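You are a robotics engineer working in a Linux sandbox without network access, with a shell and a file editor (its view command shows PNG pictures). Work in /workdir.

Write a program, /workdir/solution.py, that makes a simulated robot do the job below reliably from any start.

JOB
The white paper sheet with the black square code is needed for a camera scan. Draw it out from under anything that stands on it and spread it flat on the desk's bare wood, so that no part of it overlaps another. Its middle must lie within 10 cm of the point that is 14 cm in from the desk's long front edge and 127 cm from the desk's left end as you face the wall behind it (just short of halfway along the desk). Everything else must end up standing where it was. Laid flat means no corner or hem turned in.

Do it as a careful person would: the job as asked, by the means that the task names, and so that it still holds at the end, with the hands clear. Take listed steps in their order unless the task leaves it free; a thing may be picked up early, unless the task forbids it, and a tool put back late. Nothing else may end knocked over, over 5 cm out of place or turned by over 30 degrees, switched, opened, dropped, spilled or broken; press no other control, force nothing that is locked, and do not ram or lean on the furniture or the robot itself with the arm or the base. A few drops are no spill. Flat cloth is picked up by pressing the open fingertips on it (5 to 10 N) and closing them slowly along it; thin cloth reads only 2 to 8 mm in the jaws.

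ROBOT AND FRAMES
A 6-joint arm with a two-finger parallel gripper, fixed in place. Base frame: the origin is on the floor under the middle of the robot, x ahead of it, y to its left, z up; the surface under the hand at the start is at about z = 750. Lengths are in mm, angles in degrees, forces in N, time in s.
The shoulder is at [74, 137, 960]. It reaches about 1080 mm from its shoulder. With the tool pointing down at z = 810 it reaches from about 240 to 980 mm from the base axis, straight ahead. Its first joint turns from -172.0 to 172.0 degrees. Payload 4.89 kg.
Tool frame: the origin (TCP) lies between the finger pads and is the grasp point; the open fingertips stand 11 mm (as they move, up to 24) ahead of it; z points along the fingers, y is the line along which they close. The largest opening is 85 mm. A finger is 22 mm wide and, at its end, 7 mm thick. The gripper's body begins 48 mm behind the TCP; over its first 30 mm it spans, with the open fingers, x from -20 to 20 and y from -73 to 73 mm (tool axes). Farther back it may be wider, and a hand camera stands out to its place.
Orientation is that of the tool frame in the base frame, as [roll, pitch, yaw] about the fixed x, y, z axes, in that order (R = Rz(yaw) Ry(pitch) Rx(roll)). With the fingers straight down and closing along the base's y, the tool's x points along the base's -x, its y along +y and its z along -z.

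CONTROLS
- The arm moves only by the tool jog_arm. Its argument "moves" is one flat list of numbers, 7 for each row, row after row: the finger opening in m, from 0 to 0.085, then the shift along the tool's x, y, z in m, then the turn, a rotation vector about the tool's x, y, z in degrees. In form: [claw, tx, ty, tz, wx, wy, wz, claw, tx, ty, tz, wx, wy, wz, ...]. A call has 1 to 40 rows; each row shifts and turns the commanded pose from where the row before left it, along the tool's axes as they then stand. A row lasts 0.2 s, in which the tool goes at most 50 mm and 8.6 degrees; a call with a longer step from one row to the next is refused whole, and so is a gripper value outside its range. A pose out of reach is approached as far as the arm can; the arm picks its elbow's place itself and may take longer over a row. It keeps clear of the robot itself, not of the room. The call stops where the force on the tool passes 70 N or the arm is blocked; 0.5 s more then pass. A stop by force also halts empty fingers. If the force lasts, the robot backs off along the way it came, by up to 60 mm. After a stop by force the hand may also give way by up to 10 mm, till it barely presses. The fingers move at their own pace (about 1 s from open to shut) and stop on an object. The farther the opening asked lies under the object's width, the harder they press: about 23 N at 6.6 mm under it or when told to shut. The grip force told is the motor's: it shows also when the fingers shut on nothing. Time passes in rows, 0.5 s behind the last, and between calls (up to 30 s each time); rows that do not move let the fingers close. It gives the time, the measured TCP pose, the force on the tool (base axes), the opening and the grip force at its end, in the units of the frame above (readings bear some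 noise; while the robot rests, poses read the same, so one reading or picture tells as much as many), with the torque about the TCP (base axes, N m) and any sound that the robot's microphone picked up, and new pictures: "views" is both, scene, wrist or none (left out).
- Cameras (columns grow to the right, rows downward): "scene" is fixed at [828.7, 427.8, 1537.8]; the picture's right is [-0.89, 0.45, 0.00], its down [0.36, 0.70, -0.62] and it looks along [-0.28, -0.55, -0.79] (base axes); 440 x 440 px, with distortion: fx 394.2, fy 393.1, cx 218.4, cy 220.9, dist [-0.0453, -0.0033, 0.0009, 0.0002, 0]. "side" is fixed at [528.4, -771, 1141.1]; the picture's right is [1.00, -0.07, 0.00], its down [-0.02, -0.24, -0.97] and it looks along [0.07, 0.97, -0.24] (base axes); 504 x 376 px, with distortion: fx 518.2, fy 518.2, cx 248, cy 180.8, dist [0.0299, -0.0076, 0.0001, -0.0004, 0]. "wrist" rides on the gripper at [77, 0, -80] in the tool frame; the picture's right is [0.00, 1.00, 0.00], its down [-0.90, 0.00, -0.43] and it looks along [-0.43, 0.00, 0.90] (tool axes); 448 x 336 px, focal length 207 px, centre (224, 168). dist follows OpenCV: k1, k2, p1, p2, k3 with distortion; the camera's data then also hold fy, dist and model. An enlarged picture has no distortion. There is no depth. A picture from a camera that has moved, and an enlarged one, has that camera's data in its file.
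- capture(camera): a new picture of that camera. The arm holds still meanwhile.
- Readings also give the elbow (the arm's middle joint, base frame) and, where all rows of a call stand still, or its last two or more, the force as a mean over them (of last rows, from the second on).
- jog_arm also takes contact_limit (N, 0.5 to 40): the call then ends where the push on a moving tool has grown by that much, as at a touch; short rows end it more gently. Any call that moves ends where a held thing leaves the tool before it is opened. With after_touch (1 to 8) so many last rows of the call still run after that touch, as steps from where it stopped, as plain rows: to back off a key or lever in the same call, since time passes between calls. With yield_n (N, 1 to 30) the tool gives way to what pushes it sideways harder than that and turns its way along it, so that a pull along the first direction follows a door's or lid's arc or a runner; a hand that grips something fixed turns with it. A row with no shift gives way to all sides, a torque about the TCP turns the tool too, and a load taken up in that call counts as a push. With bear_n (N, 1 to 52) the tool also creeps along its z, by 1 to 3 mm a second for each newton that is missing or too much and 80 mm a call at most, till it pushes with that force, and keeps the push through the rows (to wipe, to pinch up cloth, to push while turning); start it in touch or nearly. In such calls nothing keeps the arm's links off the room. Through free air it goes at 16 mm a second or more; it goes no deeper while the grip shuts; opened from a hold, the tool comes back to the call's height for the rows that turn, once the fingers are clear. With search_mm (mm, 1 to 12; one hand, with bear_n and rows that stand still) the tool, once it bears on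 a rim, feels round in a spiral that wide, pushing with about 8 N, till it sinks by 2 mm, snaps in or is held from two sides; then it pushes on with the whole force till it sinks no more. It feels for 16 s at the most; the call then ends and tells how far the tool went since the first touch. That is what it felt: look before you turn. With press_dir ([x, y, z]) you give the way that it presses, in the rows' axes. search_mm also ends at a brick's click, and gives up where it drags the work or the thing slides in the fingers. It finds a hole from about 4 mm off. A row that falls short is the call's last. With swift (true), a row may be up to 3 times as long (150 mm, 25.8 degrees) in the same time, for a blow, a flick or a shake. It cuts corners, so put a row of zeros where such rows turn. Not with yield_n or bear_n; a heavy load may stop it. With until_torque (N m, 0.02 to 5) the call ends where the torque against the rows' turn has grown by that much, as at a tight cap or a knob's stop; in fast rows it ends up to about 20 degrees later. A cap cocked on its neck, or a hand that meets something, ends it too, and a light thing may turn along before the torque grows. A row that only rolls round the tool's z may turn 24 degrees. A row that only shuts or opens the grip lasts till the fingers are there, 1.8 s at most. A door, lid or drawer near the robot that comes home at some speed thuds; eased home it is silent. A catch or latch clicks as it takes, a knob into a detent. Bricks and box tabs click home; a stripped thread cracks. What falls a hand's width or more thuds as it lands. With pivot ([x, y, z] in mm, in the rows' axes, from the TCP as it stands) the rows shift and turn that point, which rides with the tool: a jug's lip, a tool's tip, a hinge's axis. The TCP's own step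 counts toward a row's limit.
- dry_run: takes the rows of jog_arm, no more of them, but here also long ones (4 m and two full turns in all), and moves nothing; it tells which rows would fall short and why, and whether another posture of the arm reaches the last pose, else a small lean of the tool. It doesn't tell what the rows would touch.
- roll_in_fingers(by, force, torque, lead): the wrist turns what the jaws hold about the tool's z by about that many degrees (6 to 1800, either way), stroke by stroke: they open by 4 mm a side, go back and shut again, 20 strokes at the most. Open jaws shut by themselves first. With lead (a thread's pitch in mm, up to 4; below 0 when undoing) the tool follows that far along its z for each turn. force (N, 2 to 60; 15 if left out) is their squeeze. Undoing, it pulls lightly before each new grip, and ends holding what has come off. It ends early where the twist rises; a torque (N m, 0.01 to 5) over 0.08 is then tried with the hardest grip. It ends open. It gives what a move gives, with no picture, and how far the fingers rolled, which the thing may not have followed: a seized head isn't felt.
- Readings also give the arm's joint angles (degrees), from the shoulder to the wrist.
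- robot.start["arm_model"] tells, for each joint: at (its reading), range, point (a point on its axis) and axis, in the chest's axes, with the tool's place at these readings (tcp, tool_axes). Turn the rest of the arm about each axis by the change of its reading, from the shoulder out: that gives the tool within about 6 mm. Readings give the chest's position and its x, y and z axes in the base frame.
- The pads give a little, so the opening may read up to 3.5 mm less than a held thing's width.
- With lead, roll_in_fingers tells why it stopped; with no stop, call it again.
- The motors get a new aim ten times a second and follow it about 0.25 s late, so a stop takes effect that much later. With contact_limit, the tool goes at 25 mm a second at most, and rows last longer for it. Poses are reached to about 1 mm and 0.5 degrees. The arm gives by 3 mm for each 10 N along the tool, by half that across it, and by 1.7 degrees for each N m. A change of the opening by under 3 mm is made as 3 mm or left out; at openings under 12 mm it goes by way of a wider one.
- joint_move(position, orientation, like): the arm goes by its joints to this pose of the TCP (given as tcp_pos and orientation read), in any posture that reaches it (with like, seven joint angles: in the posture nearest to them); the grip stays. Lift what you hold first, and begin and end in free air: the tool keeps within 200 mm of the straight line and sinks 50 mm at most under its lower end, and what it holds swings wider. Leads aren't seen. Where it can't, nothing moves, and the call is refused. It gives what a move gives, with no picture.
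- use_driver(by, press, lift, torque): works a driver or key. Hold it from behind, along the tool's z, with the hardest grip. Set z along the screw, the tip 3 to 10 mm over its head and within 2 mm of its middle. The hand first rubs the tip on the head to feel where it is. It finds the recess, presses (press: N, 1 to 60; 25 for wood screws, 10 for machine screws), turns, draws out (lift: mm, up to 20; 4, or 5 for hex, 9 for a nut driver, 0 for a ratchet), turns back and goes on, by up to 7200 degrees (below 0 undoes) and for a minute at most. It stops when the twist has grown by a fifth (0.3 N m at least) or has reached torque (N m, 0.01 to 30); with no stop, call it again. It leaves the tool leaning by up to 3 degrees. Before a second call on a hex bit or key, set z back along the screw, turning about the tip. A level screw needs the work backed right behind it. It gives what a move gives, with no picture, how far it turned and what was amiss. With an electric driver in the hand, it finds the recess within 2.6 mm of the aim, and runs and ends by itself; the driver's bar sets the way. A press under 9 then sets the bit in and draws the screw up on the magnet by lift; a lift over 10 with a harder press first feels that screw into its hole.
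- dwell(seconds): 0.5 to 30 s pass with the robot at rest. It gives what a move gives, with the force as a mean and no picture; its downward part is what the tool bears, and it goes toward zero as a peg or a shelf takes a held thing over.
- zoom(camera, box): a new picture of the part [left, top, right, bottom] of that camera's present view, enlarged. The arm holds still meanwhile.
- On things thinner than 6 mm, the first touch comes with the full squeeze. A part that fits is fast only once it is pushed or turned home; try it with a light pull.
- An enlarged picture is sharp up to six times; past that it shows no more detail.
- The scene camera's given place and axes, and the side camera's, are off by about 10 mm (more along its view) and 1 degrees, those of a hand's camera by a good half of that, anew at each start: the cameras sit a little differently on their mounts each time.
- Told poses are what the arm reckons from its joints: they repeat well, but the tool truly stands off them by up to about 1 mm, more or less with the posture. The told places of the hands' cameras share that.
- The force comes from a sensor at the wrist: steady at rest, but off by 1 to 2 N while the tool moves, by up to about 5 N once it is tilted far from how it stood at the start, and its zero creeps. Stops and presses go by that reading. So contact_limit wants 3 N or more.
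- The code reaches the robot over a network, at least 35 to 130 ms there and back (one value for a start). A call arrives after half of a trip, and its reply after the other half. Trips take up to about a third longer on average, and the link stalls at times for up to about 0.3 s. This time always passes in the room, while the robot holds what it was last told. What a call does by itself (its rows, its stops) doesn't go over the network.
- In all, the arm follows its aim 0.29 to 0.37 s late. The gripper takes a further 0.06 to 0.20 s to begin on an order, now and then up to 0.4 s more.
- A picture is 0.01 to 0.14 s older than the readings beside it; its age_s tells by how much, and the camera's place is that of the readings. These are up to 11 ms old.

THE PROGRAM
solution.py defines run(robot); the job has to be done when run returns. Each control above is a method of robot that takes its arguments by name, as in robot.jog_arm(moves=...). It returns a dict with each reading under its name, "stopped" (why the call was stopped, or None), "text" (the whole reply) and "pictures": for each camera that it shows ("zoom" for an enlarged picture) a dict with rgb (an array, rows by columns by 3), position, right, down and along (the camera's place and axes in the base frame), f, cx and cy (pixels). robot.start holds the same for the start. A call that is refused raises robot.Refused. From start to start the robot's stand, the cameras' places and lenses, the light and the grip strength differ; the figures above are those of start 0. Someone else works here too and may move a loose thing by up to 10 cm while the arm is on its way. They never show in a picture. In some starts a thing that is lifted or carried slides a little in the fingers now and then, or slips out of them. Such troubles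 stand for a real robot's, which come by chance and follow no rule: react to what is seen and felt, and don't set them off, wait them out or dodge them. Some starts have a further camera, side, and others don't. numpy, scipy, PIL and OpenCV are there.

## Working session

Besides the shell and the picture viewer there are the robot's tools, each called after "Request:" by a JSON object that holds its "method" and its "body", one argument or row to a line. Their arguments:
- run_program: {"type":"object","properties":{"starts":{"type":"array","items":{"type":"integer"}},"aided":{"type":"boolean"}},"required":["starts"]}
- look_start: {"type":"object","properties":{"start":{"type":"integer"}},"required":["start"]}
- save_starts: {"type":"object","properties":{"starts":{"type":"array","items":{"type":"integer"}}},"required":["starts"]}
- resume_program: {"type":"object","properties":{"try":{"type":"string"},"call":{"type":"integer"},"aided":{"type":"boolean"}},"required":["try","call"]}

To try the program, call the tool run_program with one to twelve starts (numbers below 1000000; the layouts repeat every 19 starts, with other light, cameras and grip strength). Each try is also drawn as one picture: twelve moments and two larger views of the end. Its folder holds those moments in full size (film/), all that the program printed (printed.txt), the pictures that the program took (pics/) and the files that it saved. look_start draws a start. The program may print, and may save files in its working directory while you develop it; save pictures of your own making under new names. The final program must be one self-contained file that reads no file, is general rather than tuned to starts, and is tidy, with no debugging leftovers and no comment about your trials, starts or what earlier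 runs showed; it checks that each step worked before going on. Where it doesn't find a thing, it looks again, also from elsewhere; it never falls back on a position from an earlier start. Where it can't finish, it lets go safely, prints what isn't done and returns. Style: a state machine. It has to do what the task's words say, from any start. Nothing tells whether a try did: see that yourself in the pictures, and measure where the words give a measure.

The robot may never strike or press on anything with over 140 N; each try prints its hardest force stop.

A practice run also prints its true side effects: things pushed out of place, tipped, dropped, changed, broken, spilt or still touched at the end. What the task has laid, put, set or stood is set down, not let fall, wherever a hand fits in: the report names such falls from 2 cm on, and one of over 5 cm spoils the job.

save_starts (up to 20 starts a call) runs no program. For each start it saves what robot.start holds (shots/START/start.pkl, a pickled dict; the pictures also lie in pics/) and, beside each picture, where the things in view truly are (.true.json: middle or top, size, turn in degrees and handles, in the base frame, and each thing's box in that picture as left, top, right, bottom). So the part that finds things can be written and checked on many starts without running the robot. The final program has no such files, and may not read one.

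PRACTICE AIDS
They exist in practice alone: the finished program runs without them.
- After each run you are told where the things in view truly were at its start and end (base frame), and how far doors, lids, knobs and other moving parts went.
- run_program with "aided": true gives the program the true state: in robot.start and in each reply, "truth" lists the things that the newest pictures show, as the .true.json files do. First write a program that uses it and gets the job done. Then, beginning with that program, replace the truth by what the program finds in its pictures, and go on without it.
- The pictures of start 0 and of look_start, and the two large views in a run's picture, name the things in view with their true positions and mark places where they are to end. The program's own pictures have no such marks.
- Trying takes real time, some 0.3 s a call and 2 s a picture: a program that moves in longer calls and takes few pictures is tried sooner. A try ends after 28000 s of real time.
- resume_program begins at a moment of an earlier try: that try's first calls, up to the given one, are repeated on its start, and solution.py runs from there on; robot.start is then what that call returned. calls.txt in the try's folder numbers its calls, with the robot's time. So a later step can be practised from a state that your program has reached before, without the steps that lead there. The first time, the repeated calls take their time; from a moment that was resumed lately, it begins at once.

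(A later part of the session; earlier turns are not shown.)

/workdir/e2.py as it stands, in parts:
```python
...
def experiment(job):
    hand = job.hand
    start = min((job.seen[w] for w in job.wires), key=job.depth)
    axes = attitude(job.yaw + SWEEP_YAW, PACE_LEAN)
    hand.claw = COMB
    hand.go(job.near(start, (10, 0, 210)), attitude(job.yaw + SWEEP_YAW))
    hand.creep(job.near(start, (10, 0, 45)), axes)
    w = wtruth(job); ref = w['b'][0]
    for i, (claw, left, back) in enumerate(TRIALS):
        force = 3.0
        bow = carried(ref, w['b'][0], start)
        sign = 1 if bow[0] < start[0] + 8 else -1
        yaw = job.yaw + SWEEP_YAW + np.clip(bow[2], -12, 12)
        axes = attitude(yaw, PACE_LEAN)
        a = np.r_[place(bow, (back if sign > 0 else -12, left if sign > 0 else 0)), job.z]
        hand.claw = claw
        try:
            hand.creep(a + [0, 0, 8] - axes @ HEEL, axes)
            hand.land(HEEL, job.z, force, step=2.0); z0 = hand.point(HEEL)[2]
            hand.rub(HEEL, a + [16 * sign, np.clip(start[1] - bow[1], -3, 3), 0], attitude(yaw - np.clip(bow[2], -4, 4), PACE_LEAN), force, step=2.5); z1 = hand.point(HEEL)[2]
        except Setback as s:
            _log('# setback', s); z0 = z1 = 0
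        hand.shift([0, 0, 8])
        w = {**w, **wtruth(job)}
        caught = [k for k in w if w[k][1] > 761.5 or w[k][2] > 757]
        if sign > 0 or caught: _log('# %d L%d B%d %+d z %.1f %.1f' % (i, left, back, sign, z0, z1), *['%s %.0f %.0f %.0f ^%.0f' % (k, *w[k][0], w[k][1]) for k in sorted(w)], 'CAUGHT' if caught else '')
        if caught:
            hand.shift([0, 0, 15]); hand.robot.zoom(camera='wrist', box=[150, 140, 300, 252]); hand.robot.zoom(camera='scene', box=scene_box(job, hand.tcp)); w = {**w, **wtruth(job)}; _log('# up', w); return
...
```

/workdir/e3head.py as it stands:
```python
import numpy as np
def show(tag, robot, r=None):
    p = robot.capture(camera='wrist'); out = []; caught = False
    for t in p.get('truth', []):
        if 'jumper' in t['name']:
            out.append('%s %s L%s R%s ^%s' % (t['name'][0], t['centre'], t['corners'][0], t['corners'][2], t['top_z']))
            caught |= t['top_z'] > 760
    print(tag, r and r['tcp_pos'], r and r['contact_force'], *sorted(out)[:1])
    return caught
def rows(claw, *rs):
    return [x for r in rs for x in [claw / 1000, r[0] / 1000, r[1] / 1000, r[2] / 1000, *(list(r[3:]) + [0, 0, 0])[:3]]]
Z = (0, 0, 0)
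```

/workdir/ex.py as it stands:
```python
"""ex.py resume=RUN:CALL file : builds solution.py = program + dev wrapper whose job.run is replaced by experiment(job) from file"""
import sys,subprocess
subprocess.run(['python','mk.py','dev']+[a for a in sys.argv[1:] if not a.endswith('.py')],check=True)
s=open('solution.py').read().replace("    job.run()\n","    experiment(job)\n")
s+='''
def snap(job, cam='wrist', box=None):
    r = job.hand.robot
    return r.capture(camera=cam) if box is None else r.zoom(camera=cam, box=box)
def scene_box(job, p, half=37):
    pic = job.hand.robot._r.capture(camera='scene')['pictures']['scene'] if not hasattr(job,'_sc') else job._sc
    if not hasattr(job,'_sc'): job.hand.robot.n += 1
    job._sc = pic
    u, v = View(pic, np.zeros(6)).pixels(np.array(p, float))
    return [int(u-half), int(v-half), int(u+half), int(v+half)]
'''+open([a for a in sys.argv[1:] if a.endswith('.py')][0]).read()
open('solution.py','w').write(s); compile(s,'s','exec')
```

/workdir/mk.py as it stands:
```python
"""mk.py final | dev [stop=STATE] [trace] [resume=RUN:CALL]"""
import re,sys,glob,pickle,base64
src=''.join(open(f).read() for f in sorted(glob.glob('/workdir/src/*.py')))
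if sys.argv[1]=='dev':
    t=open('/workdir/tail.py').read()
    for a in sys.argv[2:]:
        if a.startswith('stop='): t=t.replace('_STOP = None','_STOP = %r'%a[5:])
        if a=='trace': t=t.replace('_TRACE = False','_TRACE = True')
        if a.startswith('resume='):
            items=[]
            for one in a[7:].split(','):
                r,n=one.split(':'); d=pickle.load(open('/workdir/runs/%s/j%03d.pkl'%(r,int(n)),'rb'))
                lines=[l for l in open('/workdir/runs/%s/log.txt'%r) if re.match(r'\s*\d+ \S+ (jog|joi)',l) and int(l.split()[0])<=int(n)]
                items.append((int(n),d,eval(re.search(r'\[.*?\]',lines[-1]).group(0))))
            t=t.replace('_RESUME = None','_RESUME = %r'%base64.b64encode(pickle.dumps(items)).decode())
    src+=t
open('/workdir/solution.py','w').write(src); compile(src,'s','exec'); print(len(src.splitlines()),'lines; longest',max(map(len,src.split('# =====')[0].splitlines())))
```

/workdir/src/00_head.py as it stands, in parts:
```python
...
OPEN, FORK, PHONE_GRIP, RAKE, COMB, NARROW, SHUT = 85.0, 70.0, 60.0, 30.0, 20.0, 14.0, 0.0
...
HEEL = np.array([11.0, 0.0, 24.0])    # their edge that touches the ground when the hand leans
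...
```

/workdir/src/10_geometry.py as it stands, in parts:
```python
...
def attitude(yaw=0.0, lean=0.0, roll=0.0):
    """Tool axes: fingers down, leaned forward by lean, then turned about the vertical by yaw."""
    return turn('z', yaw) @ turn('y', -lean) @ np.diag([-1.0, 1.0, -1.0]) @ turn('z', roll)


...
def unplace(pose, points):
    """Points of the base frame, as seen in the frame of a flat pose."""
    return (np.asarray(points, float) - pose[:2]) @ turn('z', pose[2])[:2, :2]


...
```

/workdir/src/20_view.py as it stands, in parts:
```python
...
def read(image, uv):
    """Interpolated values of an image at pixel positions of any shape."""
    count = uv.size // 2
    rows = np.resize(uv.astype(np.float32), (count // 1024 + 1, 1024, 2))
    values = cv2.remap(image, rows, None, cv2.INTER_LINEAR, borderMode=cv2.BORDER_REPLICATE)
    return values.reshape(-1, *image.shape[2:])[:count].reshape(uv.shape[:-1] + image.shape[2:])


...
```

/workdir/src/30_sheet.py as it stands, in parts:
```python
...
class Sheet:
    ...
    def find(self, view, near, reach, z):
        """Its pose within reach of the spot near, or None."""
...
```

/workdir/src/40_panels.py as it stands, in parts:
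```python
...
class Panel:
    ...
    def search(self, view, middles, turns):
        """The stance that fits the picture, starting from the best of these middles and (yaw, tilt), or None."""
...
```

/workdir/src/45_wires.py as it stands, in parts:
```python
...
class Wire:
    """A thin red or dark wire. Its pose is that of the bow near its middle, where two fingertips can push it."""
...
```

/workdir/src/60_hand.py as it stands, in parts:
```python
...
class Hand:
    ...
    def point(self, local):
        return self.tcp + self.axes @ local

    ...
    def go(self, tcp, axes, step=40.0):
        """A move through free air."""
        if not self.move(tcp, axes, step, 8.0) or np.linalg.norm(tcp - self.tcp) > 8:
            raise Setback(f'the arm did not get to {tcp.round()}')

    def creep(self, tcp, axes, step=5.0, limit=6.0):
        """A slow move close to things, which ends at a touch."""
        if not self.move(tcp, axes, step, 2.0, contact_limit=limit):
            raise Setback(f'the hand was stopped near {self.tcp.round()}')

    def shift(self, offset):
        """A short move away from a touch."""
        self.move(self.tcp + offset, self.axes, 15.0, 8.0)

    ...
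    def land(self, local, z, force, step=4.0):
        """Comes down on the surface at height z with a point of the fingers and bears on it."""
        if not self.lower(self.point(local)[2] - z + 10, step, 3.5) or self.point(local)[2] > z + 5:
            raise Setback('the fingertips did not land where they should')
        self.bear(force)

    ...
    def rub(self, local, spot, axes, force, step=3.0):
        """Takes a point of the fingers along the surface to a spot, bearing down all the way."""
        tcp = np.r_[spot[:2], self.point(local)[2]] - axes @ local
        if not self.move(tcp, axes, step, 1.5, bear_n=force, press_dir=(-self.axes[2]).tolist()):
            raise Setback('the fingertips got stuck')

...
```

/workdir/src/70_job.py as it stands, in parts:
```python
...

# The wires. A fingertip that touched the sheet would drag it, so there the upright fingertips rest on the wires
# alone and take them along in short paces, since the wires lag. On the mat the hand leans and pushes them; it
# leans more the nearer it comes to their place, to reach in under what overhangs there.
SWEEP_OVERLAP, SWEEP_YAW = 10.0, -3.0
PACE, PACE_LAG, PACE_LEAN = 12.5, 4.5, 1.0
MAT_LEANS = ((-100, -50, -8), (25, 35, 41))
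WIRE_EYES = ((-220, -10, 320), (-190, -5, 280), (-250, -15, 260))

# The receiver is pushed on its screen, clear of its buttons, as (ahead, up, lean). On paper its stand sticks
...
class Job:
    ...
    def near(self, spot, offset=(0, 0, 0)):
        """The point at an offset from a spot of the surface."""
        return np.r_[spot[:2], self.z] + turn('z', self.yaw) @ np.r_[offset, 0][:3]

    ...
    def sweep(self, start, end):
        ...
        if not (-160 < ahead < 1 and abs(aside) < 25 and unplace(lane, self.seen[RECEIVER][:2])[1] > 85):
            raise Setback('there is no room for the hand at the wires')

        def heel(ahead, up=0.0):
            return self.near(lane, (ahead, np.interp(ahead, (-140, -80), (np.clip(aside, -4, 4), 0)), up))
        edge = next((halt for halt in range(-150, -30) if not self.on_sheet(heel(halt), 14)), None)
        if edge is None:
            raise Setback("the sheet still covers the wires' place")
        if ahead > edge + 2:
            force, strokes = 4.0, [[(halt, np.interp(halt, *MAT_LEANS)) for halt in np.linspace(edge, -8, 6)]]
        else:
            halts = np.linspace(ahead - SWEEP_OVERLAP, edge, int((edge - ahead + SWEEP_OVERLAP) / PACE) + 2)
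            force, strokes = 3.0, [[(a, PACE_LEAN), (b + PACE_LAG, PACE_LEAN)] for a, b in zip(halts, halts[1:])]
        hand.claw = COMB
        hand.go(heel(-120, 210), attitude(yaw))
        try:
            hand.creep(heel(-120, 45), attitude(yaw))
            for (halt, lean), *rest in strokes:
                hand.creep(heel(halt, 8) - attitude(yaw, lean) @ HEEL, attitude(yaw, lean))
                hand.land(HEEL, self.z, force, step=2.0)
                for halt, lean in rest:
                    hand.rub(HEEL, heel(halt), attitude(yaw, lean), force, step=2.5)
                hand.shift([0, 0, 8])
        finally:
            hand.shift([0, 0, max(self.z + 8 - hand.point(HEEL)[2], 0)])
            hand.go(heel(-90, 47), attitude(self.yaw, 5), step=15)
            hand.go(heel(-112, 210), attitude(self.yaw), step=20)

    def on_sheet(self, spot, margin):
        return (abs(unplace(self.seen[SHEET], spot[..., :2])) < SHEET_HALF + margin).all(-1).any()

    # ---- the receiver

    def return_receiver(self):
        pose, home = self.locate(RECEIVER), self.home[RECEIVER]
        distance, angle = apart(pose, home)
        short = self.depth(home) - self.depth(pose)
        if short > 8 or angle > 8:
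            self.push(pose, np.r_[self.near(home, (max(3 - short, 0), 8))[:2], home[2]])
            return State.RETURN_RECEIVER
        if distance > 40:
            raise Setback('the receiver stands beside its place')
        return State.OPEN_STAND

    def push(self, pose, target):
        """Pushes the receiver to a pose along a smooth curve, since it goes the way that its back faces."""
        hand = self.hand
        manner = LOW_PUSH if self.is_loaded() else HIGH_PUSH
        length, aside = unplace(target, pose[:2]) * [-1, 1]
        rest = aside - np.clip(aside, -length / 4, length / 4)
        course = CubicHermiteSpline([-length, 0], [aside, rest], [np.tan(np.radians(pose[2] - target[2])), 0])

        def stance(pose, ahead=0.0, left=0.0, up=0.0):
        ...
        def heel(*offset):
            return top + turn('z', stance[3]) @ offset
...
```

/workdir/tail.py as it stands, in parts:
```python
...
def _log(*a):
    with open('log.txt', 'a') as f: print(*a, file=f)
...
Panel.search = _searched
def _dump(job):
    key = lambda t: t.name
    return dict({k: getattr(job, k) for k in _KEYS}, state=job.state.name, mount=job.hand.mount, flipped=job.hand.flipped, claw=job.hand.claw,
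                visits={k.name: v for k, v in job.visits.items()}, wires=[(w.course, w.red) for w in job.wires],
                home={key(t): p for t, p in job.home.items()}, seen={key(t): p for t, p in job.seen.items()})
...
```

Request:
{"method": "resume_program", "body": {
  "try": "070_start18386",
  "call": 137,
  "aided": true
}}

```text
start 18386: the program ran to its end; ended at 283 s after 22 calls; force stops 0; side effects: phone was pushed out of place; red jumper was pushed out of place; black jumper is still touched; picture: runs/081_start18386/film.png
truly, at the start (base frame, mm): marker sheet middle [917.0, -37.0, 753.0], its own corners [[877.0, 140.0, 753.0], [763.0, -134.0, 753.0], [957.0, -215.0, 753.0], [1071.0, 60.0, 754.0]], 100% lying open; desk front strip top [600.0, -420.0, 750.0], turned -90.0 degrees; propeller nut middle [659.0, 297.0, 907.0], turned -90.0 degrees; aisle side heavy motor middle [659.0, 297.0, 860.0], turned to -0.0 degrees (shut 0.0, open 360.0); usb stick middle [844.0, 195.0, 758.0], turned -4.0 degrees
truly, at the end (base frame, mm): marker sheet middle [785.0, -33.0, 752.0], its own corners [[752.0, 145.0, 753.0], [628.0, -125.0, 750.0], [819.0, -212.0, 753.0], [943.0, 58.0, 753.0]], 100% lying open; desk front strip top [600.0, -420.0, 750.0], turned -90.0 degrees; black jumper wire middle [945.0, -34.0, 774.0]; red jumper wire middle [933.0, -28.0, 754.0]; inner heavy motor middle [1034.0, -36.0, 864.0], turned to -0.0 degrees (shut 0.0, open 360.0); inner whip aerial middle [833.0, 33.0, 875.0], turned to -0.2 degrees (shut 0.0, open 75.0); receiver stand middle [851.0, 74.0, 770.0], turned to 58.0 degrees (shut 0.0, open 58.0); desk mat middle [983.0, -128.0, 751.0], turned -88.0 degrees; video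 receiver middle [811.0, 75.0, 793.0], turned -91.0 degrees; inner small motor middle [1070.0, -82.0, 857.0], turned to 0.0 degrees (shut 0.0, open 360.0); outer whip aerial middle [835.0, 110.0, 877.0], turned to -0.2 degrees (shut 0.0, open 75.0); aisle side small motor middle [856.0, -206.0, 857.0], turned to -0.0 degrees (shut 0.0, open 360.0); aisle side propeller middle [850.0, -190.0, 870.0], turned -90.0 degrees; long-legged drone middle [1014.0, -232.0, 828.0], turned -90.0 degrees; cream flight battery middle [983.0, -190.0, 881.0], turned -90.0 degrees; battery adapter middle [1162.0, -48.0, 757.0], turned -90.0 degrees
truly, parts that move: aisle side heavy motor turns from 0 (shut) to 360 (open) degrees: -0 at the start, -0 to -0 on the way, -0 at the end; receiver stand turns from 0 (shut) to 58 (open) degrees: 58 at the start, 58 to 58 on the way, 58 at the end; inner heavy motor turns from 0 (shut) to 360 (open) degrees: -0 at the start, -0 to -0 on the way, -0 at the end; inner whip aerial turns from 0 (shut) to 75 (open) degrees: -0.2 at the start, -0.2 to -0.2 on the way, -0.2 at the end; inner small motor turns from 0 (shut) to 360 (open) degrees: -0 at the start, -0 to -0 on the way, 0 at the end; outer whip aerial turns from 0 (shut) to 75 (open) degrees: -0.2 at the start, -0.2 to -0.2 on the way, -0.2 at the end; aisle side small motor turns from 0 (shut) to 360 (open) degrees: -0 at the start, -0 to -0 on the way, -0 at the end
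open35 [930.6, -20.2, 784.9] [-0.1, -0.1, -1.5] b [933.0, -29.0, 758.0] L[942.0, 23.0, 754.0] R[899.0, -72.0, 754.0] ^764.0
to20 [930.6, -20.2, 784.9] [-0.3, -0.4, -1.2] b [933.0, -22.0, 758.0] L[940.0, 30.0, 754.0] R[903.0, -68.0, 754.0] ^763.0
shut [930.6, -20.2, 784.9] [-0.2, -0.1, -1.3] b [939.0, -13.0, 757.0] L[960.0, 38.0, 754.0] R[902.0, -55.0, 754.0] ^763.0
to20 [930.6, -20.2, 784.9] [-0.4, 0.1, -1.4] b [936.0, -21.0, 757.0] L[957.0, 29.0, 754.0] R[894.0, -56.0, 754.0] ^763.0
up10 [930.4, -20.3, 794.2] [-0.1, 0.0, -1.2] b [939.0, -22.0, 762.0] L[965.0, 24.0, 754.0] R[896.0, -57.0, 754.0] ^772.0
wait [930.5, -20.3, 794.1] [0.0, 0.3, -1.1] b [939.0, -22.0, 762.0] L[965.0, 24.0, 754.0] R[896.0, -57.0, 754.0] ^772.0
up15 [930.2, -20.0, 809.1] [-0.2, 0.2, -1.0] b [947.0, -27.0, 774.0] L[988.0, 5.0, 765.0] R[903.0, -53.0, 754.0] ^787.0
wait [930.3, -20.1, 809.1] [0.2, 0.2, -1.4] b [947.0, -27.0, 774.0] L[987.0, 6.0, 764.0] R[903.0, -53.0, 754.0] ^787.0
shut [930.3, -20.1, 809.1] [0.0, 0.0, -1.2] b [950.0, -21.0, 775.0] L[999.0, -1.0, 768.0] R[903.0, -40.0, 754.0] ^788.0
open35 [930.3, -20.0, 809.1] [-0.1, 0.0, -1.4] b [945.0, -34.0, 774.0] L[983.0, 0.0, 762.0] R[901.0, -61.0, 757.0] ^788.0
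shake [930.2, -19.9, 809.0] [0.2, 0.1, -0.4] b [945.0, -34.0, 774.0] L[984.0, -1.0, 762.0] R[901.0, -61.0, 757.0] ^788.0
```

```bash
cd /workdir && python mk.py final; sed 's/\.0//g' runs/081_start18386/printed.txt | cut -c1-230
```

```text
1238 lines; longest 113
open35 [930.6, -20.2, 784.9] [-0.1, -0.1, -1.5] b [933, -29, 758] L[942, 23, 754] R[899, -72, 754] ^764
to20 [930.6, -20.2, 784.9] [-0.3, -0.4, -1.2] b [933, -22, 758] L[940, 30, 754] R[903, -68, 754] ^763
shut [930.6, -20.2, 784.9] [-0.2, -0.1, -1.3] b [939, -13, 757] L[960, 38, 754] R[902, -55, 754] ^763
to20 [930.6, -20.2, 784.9] [-0.4, 0.1, -1.4] b [936, -21, 757] L[957, 29, 754] R[894, -56, 754] ^763
up10 [930.4, -20.3, 794.2] [-0.1, 0, -1.2] b [939, -22, 762] L[965, 24, 754] R[896, -57, 754] ^772
wait [930.5, -20.3, 794.1] [0, 0.3, -1.1] b [939, -22, 762] L[965, 24, 754] R[896, -57, 754] ^772
up15 [930.2, -20, 809.1] [-0.2, 0.2, -1] b [947, -27, 774] L[988, 5, 765] R[903, -53, 754] ^787
wait [930.3, -20.1, 809.1] [0.2, 0.2, -1.4] b [947, -27, 774] L[987, 6, 764] R[903, -53, 754] ^787
shut [930.3, -20.1, 809.1] [0, 0, -1.2] b [950, -21, 775] L[999, -1, 768] R[903, -40, 754] ^788
open35 [930.3, -20, 809.1] [-0.1, 0, -1.4] b [945, -34, 774] L[983, 0, 762] R[901, -61, 757] ^788
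shake [930.2, -19.9, 809] [0.2, 0.1, -0.4] b [945, -34, 774] L[984, -1, 762] R[901, -61, 757] ^788
```

```bash
cd /workdir && cat e3head.py - > solution.py <<'P'
def run(robot):
    print(robot.start['tcp_pos'], robot.start['orientation'], robot.start['contact_force'])
    show('now', robot); robot.zoom(camera='wrist', box=[150, 140, 300, 252])
    print([(t['centre'], t['corners'][0], t['corners'][2]) for t in robot.capture(camera='wrist')['truth'] if 'red j' in t['name']])
    show('up', robot, robot.jog_arm(moves=rows(20, (0, 0, -8))))
P
```

```text
(no output)
```

Request:
{"method": "resume_program", "body": {
  "try": "070_start18386",
  "call": 135,
  "aided": true
}}

```text
start 18386: the program ran to its end; ended at 222 s after 5 calls; force stops 0; side effects: phone was pushed out of place; picture: runs/082_start18386/film.png
truly, at the start (base frame, mm): marker sheet middle [917.0, -37.0, 753.0], its own corners [[877.0, 140.0, 753.0], [763.0, -134.0, 753.0], [957.0, -215.0, 753.0], [1071.0, 60.0, 754.0]], 100% lying open; desk front strip top [600.0, -420.0, 750.0], turned -90.0 degrees; propeller nut middle [659.0, 297.0, 907.0], turned -90.0 degrees; aisle side heavy motor middle [659.0, 297.0, 860.0], turned to -0.0 degrees (shut 0.0, open 360.0); usb stick middle [844.0, 195.0, 758.0], turned -4.0 degrees
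truly, at the end (base frame, mm): marker sheet middle [784.0, -33.0, 752.0], its own corners [[751.0, 146.0, 753.0], [626.0, -123.0, 750.0], [816.0, -212.0, 753.0], [942.0, 57.0, 753.0]], 100% lying open; desk front strip top [600.0, -420.0, 750.0], turned -90.0 degrees; black jumper wire middle [918.0, -25.0, 755.0]; red jumper wire middle [921.0, -27.0, 754.0]; receiver stand middle [850.0, 75.0, 770.0], turned to 58.0 degrees (shut 0.0, open 58.0); desk mat middle [983.0, -128.0, 751.0], turned -88.0 degrees; inner whip aerial middle [832.0, 33.0, 875.0], turned to -0.2 degrees (shut 0.0, open 75.0); video receiver middle [810.0, 76.0, 793.0], turned -92.0 degrees; inner heavy motor middle [1034.0, -36.0, 864.0], turned to -0.0 degrees (shut 0.0, open 360.0); propeller nut middle [1034.0, -36.0, 911.0], turned -90.0 degrees; outer whip aerial middle [835.0, 110.0, 877.0], turned to -0.2 degrees (shut 0.0, open 75.0); inner small motor middle [1070.0, -82.0, 857.0], turned to -0.0 degrees (shut 0.0, open 360.0); aisle side small motor middle [856.0, -206.0, 857.0], turned to -0.0 degrees (shut 0.0, open 360.0); aisle side propeller middle [850.0, -190.0, 870.0], turned -90.0 degrees; usb stick middle [843.0, 194.0, 758.0], turned -4.0 degrees; long-legged drone middle [1014.0, -232.0, 828.0], turned -90.0 degrees
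truly, parts that move: aisle side heavy motor turns from 0 (shut) to 360 (open) degrees: -0 at the start, -0 to -0 on the way, 0 at the end; aisle side small motor turns from 0 (shut) to 360 (open) degrees: 0 at the start, 0 to 0 on the way, -0 at the end; battery strap turns from 0 (shut) to 150 (open) degrees: -0 at the start, -0 to -0 on the way, -0 at the end; outer small motor turns from 0 (shut) to 360 (open) degrees: -0 at the start, -0 to -0 on the way, -0 at the end; inner whip aerial turns from 0 (shut) to 75 (open) degrees: -0 at the start, -0.2 to -0 on the way, -0.2 at the end; outer whip aerial turns from 0 (shut) to 75 (open) degrees: -0 at the start, -0.2 to -0 on the way, -0.2 at the end; inner heavy motor turns from 0 (shut) to 360 (open) degrees: -0 at the start, -0 to -0 on the way, -0 at the end; inner small motor turns from 0 (shut) to 360 (open) degrees: 0 at the start, 0 to 0 on the way, -0 at the end
[916.8, -19.7, 777.7] [179.8, 1.1, 177.7] [-1.0, -0.2, 4.7]
now None None b [918.0, -24.0, 754.0] L[914.0, 31.0, 754.0] R[898.0, -77.0, 754.0] ^755.0
[([921.0, -27.0, 754.0], [924.0, 33.0, 754.0], [899.0, -83.0, 754.0])]
up [916.6, -19.5, 783.8] [0.3, -0.5, -1.2] b [918.0, -25.0, 755.0] L[914.0, 31.0, 754.0] R[900.0, -78.0, 756.0] ^756.0
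```

```bash
cd /workdir && python mk.py final; sed 's/\.0//g' runs/082_start18386/printed.txt | cut -c1-230; ls runs/082_start18386/pics | grep png | tail -4 | tr '\n' ' '
```

```text
1238 lines; longest 113
[916.8, -19.7, 777.7] [179.8, 1.1, 177.7] [-1, -0.2, 4.7]
now None None b [918, -24, 754] L[914, 31, 754] R[898, -77, 754] ^755
[([921, -27, 754], [924, 33, 754], [899, -83, 754])]
up [916.6, -19.5, 783.8] [0.3, -0.5, -1.2] b [918, -25, 755] L[914, 31, 754] R[900, -78, 756] ^756
164_wrist.png 165_zoom.png 166_wrist.png 168_wrist.png 
```

```bash
cd /workdir && cat > wp.py <<'P'
import sys,re,numpy as np
from scipy.spatial.transform import Rotation as R
for run in sys.argv[1:]:
    on=False; rows=[]; zero=None
    for l in open(f'/workdir/runs/{run}/log.txt'):
        if l.startswith('==='): on='RETURN_WIRES' in l
        if not on: continue
        m=re.match(r'\s*(\d+) \S+ jog \[(.*?)\] \[(.*?)\] F \[(.*?)\] op (\S+)',l)
        if not m: continue
        p,o,f=([float(x) for x in m.group(k).split(',')] for k in (2,3,4))
        if 'bear_n' not in l:
            if zero is None and 'contact_limit' in l: zero=f[2]
            continue
        b=re.search(r'black\((\S+?),(\S+?),\S+ a(\S+)',l); r=re.search(r'red j\((\S+?),(\S+?),\S+ a(\S+)',l)
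        h=np.array(p)+R.from_euler('xyz',o,degrees=True).apply([11,0,24])
        if b and (o[1]<10 or not rows or rows[-1][-1]<10): rows.append((h[0],float(b[1])-h[0],h[1]-float(b[2]),f[2],float(b[1]),float(b[3]),o[1]))
    pc=[r for r in rows if r[-1]<10]; mt=[r for r in rows if r[-1]>=10]
    print(run[4:],'zero',zero,'| wire-heel land',*['%.0f'%r[1] for r in pc[::2]],'end',*['%.0f'%r[1] for r in pc[1::2]],'| dy %.0f'%np.mean([r[2] for r in pc]),'F',*['%.0f'%r[3] for r in pc[::2]],'| final %.0f a%.0f'%pc[-1][4:6],'mat',*['%.0f'%r[1] for r in mt])
P
python wp.py $(cd runs; ls -d 067_* 068_*)
```

```text
start26 zero 0.2 | wire-heel land -0 4 5 7 end 0 3 2 5 | dy 6 F 4 3 3 3 | final 927 a-8 mat 5
start27 zero -0.3 | wire-heel land -0 3 6 4 end -1 2 1 3 | dy 5 F 4 2 4 3 | final 925 a-5 mat 0
start28 zero 0.3 | wire-heel land 1 5 9 11 end 1 5 7 8 | dy 5 F 4 2 4 2 | final 931 a-15 mat -2
start29 zero -0.4 | wire-heel land 1 4 7 8 end 0 3 5 5 | dy 6 F 4 4 3 4 | final 925 a-8 mat 3
start30 zero 1.0 | wire-heel land 1 3 5 -1 end -2 0 -5 -7 | dy 4 F 3 3 3 3 | final 919 a-9 mat -2
start31 zero 0.0 | wire-heel land 0 3 4 3 end -1 1 -2 1 | dy 2 F 4 3 4 3 | final 923 a-6 mat -3
start32 zero 0.6 | wire-heel land 1 4 4 3 end 1 1 -1 -3 | dy 6 F 4 4 2 3 | final 922 a-13 mat 1
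start33 zero 1.1 | wire-heel land -1 3 2 3 end -2 -1 -0 -3 | dy 5 F 3 3 3 3 | final 920 a-3 mat 0
start34 zero -0.4 | wire-heel land -1 3 5 5 end -1 2 3 -0 | dy 8 F 3 3 3 5 | final 925 a-11 mat 4
start35 zero 0.2 | wire-heel land -0 3 8 10 end -1 2 5 9 | dy 3 F 4 3 3 3 | final 932 a-7 mat 15
start36 zero 0.0 | wire-heel land -0 2 6 9 end -1 1 6 7 | dy 7 F 4 4 4 3 | final 932 a-9 mat 10
start37 zero 0.6 | wire-heel land 1 5 7 10 end 2 4 6 7 | dy 6 F 3 3 3 3 | final 931 a-13 mat 12
```

```bash
cd /workdir && python - <<'P'
s=open('e2.py').read()
s=s.replace(s.splitlines()[0],"TRIALS = [(20, 0, -10)] * 3 + [(20, -1, -21)] * 50")
s=s.replace("force = 3.0","force = 3.0 if i < 3 else 6.0")
s=s.replace("sign = 1 if bow[0] < start[0] + 8 else -1","sign = 1 if bow[0] < start[0] + 49 else -1\n        if sign < 0: force = 3.0")
s=s.replace("a + [16 * sign,","a + [14 * sign,")
open('e2.py','w').write(s)
P
python ex.py resume=068_start33:96 e2.py
```

```text
1318 lines; longest 113
```

Request:
{"method": "resume_program", "body": {
  "try": "068_start33",
  "call": 96,
  "aided": true
}}

```text
start 33: the program ran to its end; ended at 211 s after 51 calls; force stops 0; side effects: phone was pushed out of place; red jumper was pushed out of place; black jumper was pushed out of place; black jumper is still touched; picture: runs/083_start33/film.png
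truly, at the start (base frame, mm): marker sheet middle [917.0, 13.0, 753.0], its own corners [[877.0, 190.0, 753.0], [763.0, -84.0, 753.0], [957.0, -165.0, 753.0], [1071.0, 109.0, 754.0]], 100% lying open; desk front strip top [600.0, -370.0, 750.0], turned -90.0 degrees; aisle side propeller middle [851.0, -140.0, 870.0], turned -90.0 degrees; aisle side small motor middle [857.0, -156.0, 857.0], turned to 0.0 degrees (shut 0.0, open 360.0)
truly, at the end (base frame, mm): marker sheet middle [800.0, 11.0, 752.0], its own corners [[758.0, 188.0, 753.0], [647.0, -87.0, 750.0], [841.0, -166.0, 753.0], [953.0, 109.0, 753.0]], 100% lying open; desk front strip top [600.0, -370.0, 750.0], turned -90.0 degrees; black jumper wire middle [931.0, 26.0, 772.0]; red jumper wire middle [935.0, 24.0, 754.0]; receiver power button middle [822.0, 59.0, 825.0], slid to -0.0 (shut 0.0, open 1.0); receiver search button middle [818.0, 59.0, 811.0], slid to -0.0 (shut 0.0, open 1.0); receiver stand middle [860.0, 121.0, 770.0], turned to 58.0 degrees (shut 0.0, open 58.0); receiver band button middle [814.0, 59.0, 798.0], slid to -0.0 (shut 0.0, open 1.0); inner heavy motor middle [1034.0, 14.0, 864.0], turned to -0.0 degrees (shut 0.0, open 360.0); receiver channel button middle [810.0, 59.0, 784.0], slid to -0.0 (shut 0.0, open 1.0); inner whip aerial middle [844.0, 79.0, 875.0], turned to -0.2 degrees (shut 0.0, open 75.0); desk mat middle [983.0, -78.0, 751.0], turned -88.0 degrees; receiver record button middle [806.0, 58.0, 771.0], slid to -0.0 (shut 0.0, open 1.0); video receiver middle [820.0, 121.0, 793.0], turned -89.0 degrees; propeller nut middle [1034.0, 14.0, 911.0], turned -90.0 degrees; inner small motor middle [1071.0, -32.0, 857.0], turned to -0.0 degrees (shut 0.0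, open 360.0)
truly, parts that move: aisle side small motor turns from 0 (shut) to 360 (open) degrees: 0 at the start, 0 to 0 on the way, 0 at the end; inner whip aerial turns from 0 (shut) to 75 (open) degrees: -0.1 at the start, -0.2 to -0.1 on the way, -0.2 at the end; receiver power button slides from 0 (shut) to 1 (open) mm: -0 at the start, -0 to -0 on the way, -0 at the end; outer whip aerial turns from 0 (shut) to 75 (open) degrees: -0.1 at the start, -0.2 to -0.1 on the way, -0.2 at the end; receiver search button slides from 0 (shut) to 1 (open) mm: -0 at the start, -0 to -0 on the way, -0 at the end; receiver band button slides from 0 (shut) to 1 (open) mm: -0 at the start, -0 to -0 on the way, -0 at the end; receiver channel button slides from 0 (shut) to 1 (open) mm: -0 at the start, -0 to -0 on the way, -0 at the end; inner heavy motor turns from 0 (shut) to 360 (open) degrees: -0 at the start, -0 to -0 on the way, -0 at the end
```

```bash
cd /workdir && python mk.py final; grep '^#' runs/083_start33/log.txt | cut -c1-200
```

```text
1238 lines; longest 113
# 0 L0 B-10 +1 z 755.1 755.1 b 888 26 -8 ^754 r 897 24 -14 ^754 
# 1 L0 B-10 +1 z 755.2 755.2 b 901 27 -8 ^754 r 908 25 -14 ^754 
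# 2 L0 B-10 +1 z 755.2 754.9 b 910 27 -5 ^754 r 915 25 -10 ^754 
# 3 L-1 B-21 +1 z 754.7 754.8 b 921 25 -6 ^755 r 924 24 -9 ^754 
# 4 L-1 B-21 +1 z 754.5 755.3 b 932 26 -7 ^758 r 937 25 -19 ^755 
# 6 L-1 B-21 +1 z 754.4 754.5 b 932 27 -9 ^760 r 935 24 -14 ^755 CAUGHT
# up {'r': (array([935. ,  24. , -14.7]), 755.0, 754.0), 'b': (array([931. ,  26. ,  -4.4]), 776.0, 772.0)}
```

```bash
cd /workdir && python - <<'P'
s=open('e2.py').read()
s=s.replace(s.splitlines()[0],"TRIALS = [(20, 0, -10)] * 3 + [(20, -1, -9)] * 36 + [(20, -1, -13)] * 30 + [(20, -1, -16)] * 20")
s=s.replace("else -12, left","else -11, left")
open('e2.py','w').write(s)
P
python ex.py resume=068_start33:96 e2.py
```

```text
1318 lines; longest 113
```

Request:
{"method": "resume_program", "body": {
  "try": "068_start33",
  "call": 96,
  "aided": true
}}

```text
start 33: the program ran to its end; ended at 411 s after 225 calls; force stops 0; side effects: phone was pushed out of place; red jumper was pushed out of place; picture: runs/084_start33/film.png
truly, at the start (base frame, mm): marker sheet middle [917.0, 13.0, 753.0], its own corners [[877.0, 190.0, 753.0], [763.0, -84.0, 753.0], [957.0, -165.0, 753.0], [1071.0, 109.0, 754.0]], 100% lying open; desk front strip top [600.0, -370.0, 750.0], turned -90.0 degrees; aisle side propeller middle [851.0, -140.0, 870.0], turned -90.0 degrees; aisle side small motor middle [857.0, -156.0, 857.0], turned to 0.0 degrees (shut 0.0, open 360.0)
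truly, at the end (base frame, mm): marker sheet middle [829.0, 0.0, 757.0], its own corners [[784.0, 176.0, 754.0], [678.0, -101.0, 752.0], [867.0, -173.0, 754.0], [980.0, 101.0, 756.0]], 100% lying open; desk front strip top [600.0, -370.0, 750.0], turned -90.0 degrees; black jumper wire middle [926.0, 27.0, 758.0]; receiver power button middle [848.0, 49.0, 826.0], slid to -0.0 (shut 0.0, open 1.0); receiver search button middle [844.0, 49.0, 812.0], slid to -0.0 (shut 0.0, open 1.0); receiver band button middle [840.0, 49.0, 799.0], slid to -0.0 (shut 0.0, open 1.0); receiver stand middle [884.0, 113.0, 771.0], turned to 58.0 degrees (shut 0.0, open 58.0); receiver channel button middle [836.0, 49.0, 785.0], slid to -0.0 (shut 0.0, open 1.0); inner whip aerial middle [870.0, 70.0, 875.0], turned to -0.8 degrees (shut 0.0, open 75.0); inner heavy motor middle [1033.0, 14.0, 865.0], turned to -0.0 degrees (shut 0.0, open 360.0); receiver record button middle [832.0, 48.0, 772.0], slid to -0.0 (shut 0.0, open 1.0); desk mat middle [983.0, -77.0, 752.0], turned -88.0 degrees; video receiver middle [845.0, 111.0, 794.0], turned -87.0 degrees; propeller nut middle [1033.0, 14.0, 911.0], turned -90.0 degrees; inner small motor middle [1072.0, -32.0, 858.0], turned to 0.0 degrees (shut 0.0, open 360.0); outer whip aerial middle [867.0, 147.0, 878.0], turned to -0.9 degrees (shut 0.0, open 75.0)
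truly, parts that move: aisle side small motor turns from 0 (shut) to 360 (open) degrees: 0 at the start, 0 to 0 on the way, 0 at the end; inner whip aerial turns from 0 (shut) to 75 (open) degrees: -0.1 at the start, -0.8 to -0.1 on the way, -0.8 at the end; receiver power button slides from 0 (shut) to 1 (open) mm: -0 at the start, -0 to -0 on the way, -0 at the end; outer whip aerial turns from 0 (shut) to 75 (open) degrees: -0.1 at the start, -0.9 to -0.1 on the way, -0.9 at the end; receiver search button slides from 0 (shut) to 1 (open) mm: -0 at the start, -0 to -0 on the way, -0 at the end; receiver band button slides from 0 (shut) to 1 (open) mm: -0 at the start, -0 to -0 on the way, -0 at the end; receiver channel button slides from 0 (shut) to 1 (open) mm: -0 at the start, -0 to -0 on the way, -0 at the end; inner heavy motor turns from 0 (shut) to 360 (open) degrees: -0 at the start, -0 to -0 on the way, -0 at the end
```

```bash
cd /workdir && python mk.py final; grep '^#' runs/084_start33/log.txt | awk '{printf "%s %s %s/%s %s%s %s| ", $2,$4,$10,$12,$13,$18,$19}' | fold -w 200
```

```text
1238 lines; longest 113
0 B-10 888/-9 ^754^754 | 1 B-10 900/-9 ^755^754 | 2 B-10 908/-8 ^754^754 | 3 B-9 921/-8 ^755^755 | 4 B-9 933/-10 ^755^755 | 6 B-9 931/-8 ^755^756 | 8 B-9 931/-9 ^755^756 | 10 B-9 930/-11 ^756^756 | 12
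 B-9 929/-10 ^755^756 | 15 B-9 923/-11 ^760^758 | 16 B-9 936/-11 ^761^757 | 19 B-9 917/-39 ^757^755 | 20 B-9 927/-39 ^756^755 | 22 B-9 925/-35 ^756^755 | 24 B-9 936/-13 ^758^755 | 27 B-9 915/0 ^758^75
5 | 28 B-9 919/-4 ^758^755 | 29 B-9 915/-18 ^757^755 | 30 B-9 922/-22 ^757^756 | 31 B-9 927/-21 ^757^755 | 33 B-9 929/-5 ^759^756 | 35 B-9 926/-1 ^761^755 CAUGHT| up (array([939. 754.0),/(array([926.,
 27., | 
```

```bash
cd /workdir && python - <<'P'
s=open('src/70_job.py').read()
old=s[s.index("# The wires. A fingertip"):s.index("MAT_LEANS = ")]
new='''# The wires. A fingertip that touched the sheet would drag it, so there the upright fingertips rest on the wires
# alone and take them along in short paces. Each pace starts from a new look: with the bow too far ahead, a finger
# would bear on the bend behind it and could hook it. On the mat the hand leans and pushes them; it leans more
# the nearer it comes to their place, to reach in under what overhangs there.
SWEEP_OVERLAP, SWEEP_YAW = 10.0, -3.0
PACE, PACE_LAG, PACE_LEAN, MOST_PACES = 13.0, 2.0, 1.0, 7
PACED_BEYOND = 13.0                         # how far the bow is taken past where the push on the mat starts
'''
s=s.replace(old,new)
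old=s[s.index("        if ahead > edge + 2:\n"):s.index("    def on_sheet(")]
new='''        hand.claw = COMB
        hand.go(heel(-120, 210), attitude(yaw))
        try:
            hand.creep(heel(-120, 45), attitude(yaw))
            if ahead > edge + 2:
                halts = np.linspace(edge, -8, 6)
                self.stroke([heel(halt) for halt in halts], np.interp(halts, *MAT_LEANS), 4.0)
                return
            for _ in range(MOST_PACES):
                rest, first = edge + PACED_BEYOND - ahead, ahead - SWEEP_OVERLAP
                if rest < 4:
                    return
                way = rest / np.ceil(rest / PACE)
                self.stroke([heel(first), heel(first + way + PACE_LAG)], [PACE_LEAN] * 2, 3.0)
                start = self.rear_wire(np.r_[self.near(start, (way, 0))[:2], start[2]])
                ahead = unplace(lane, start[:2])[0]
        finally:
            hand.shift([0, 0, max(self.z + 8 - hand.point(HEEL)[2], 0)])
            hand.go(heel(-90, 47), attitude(self.yaw, 5), step=15)
            hand.go(heel(-112, 210), attitude(self.yaw), step=20)

    def stroke(self, spots, leans, force):
        """Lands the heel on the first spot and rubs it through the others, at a lean for each."""
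        hand = self.hand
        (spot, axes), *rest = zip(spots, (attitude(self.yaw + SWEEP_YAW, lean) for lean in leans))
        hand.creep(spot + [0, 0, 8] - axes @ HEEL, axes)
        hand.land(HEEL, self.z, force, step=2.0)
        for spot, axes in rest:
            hand.rub(HEEL, spot, axes, force, step=2.5)
        hand.shift([0, 0, 8])

    def rear_wire(self, expected):
        """The pose of the rearmost wire, seen from just above; one that does not show is taken as expected."""
        self.hand.shift([0, 0, 37])
        view = self.hand.view(self.near(expected), 2.2)
        poses = (wire.find(view, expected, 25, self.z) for wire in self.wires)
        return min((expected if pose is None else pose for pose in poses), key=self.depth)

'''
s=s.replace(old,new)
open('src/70_job.py','w').write(s)
t=open('tail.py').read()
if '_wfind' not in t:
    t=t.replace("def _dump(job):","_wfind = Wire.find\ndef _wfound(self, view, near, reach, z):\n    p = _wfind(self, view, near, reach, z); _log('    wire', self.name[0], reach == 25, near, p); return p\nWire.find = _wfound\ndef _dump(job):")
    open('tail.py','w').write(t)
P
python mk.py dev trace stop=FREE_SHEET; sed -n '/    def sweep/,/hand.claw = COMB/p' src/70_job.py
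```

```text
1342 lines; longest 114
    def sweep(self, start, end):
        """Takes the wires from start to just off the sheet or, if they are off it, from its edge to end."""
        hand, yaw = self.hand, self.yaw + SWEEP_YAW
        lane = np.r_[self.near(end, (0, -3))[:2], self.yaw]
        ahead, aside = unplace(lane, start[:2])
        if not (-160 < ahead < 1 and abs(aside) < 25 and unplace(lane, self.seen[RECEIVER][:2])[1] > 85):
            raise Setback('there is no room for the hand at the wires')

        def heel(ahead, up=0.0):
            return self.near(lane, (ahead, np.interp(ahead, (-140, -80), (np.clip(aside, -4, 4), 0)), up))
        edge = next((halt for halt in range(-150, -30) if not self.on_sheet(heel(halt), 14)), None)
        if edge is None:
            raise Setback("the sheet still covers the wires' place")
        hand.claw = COMB
```

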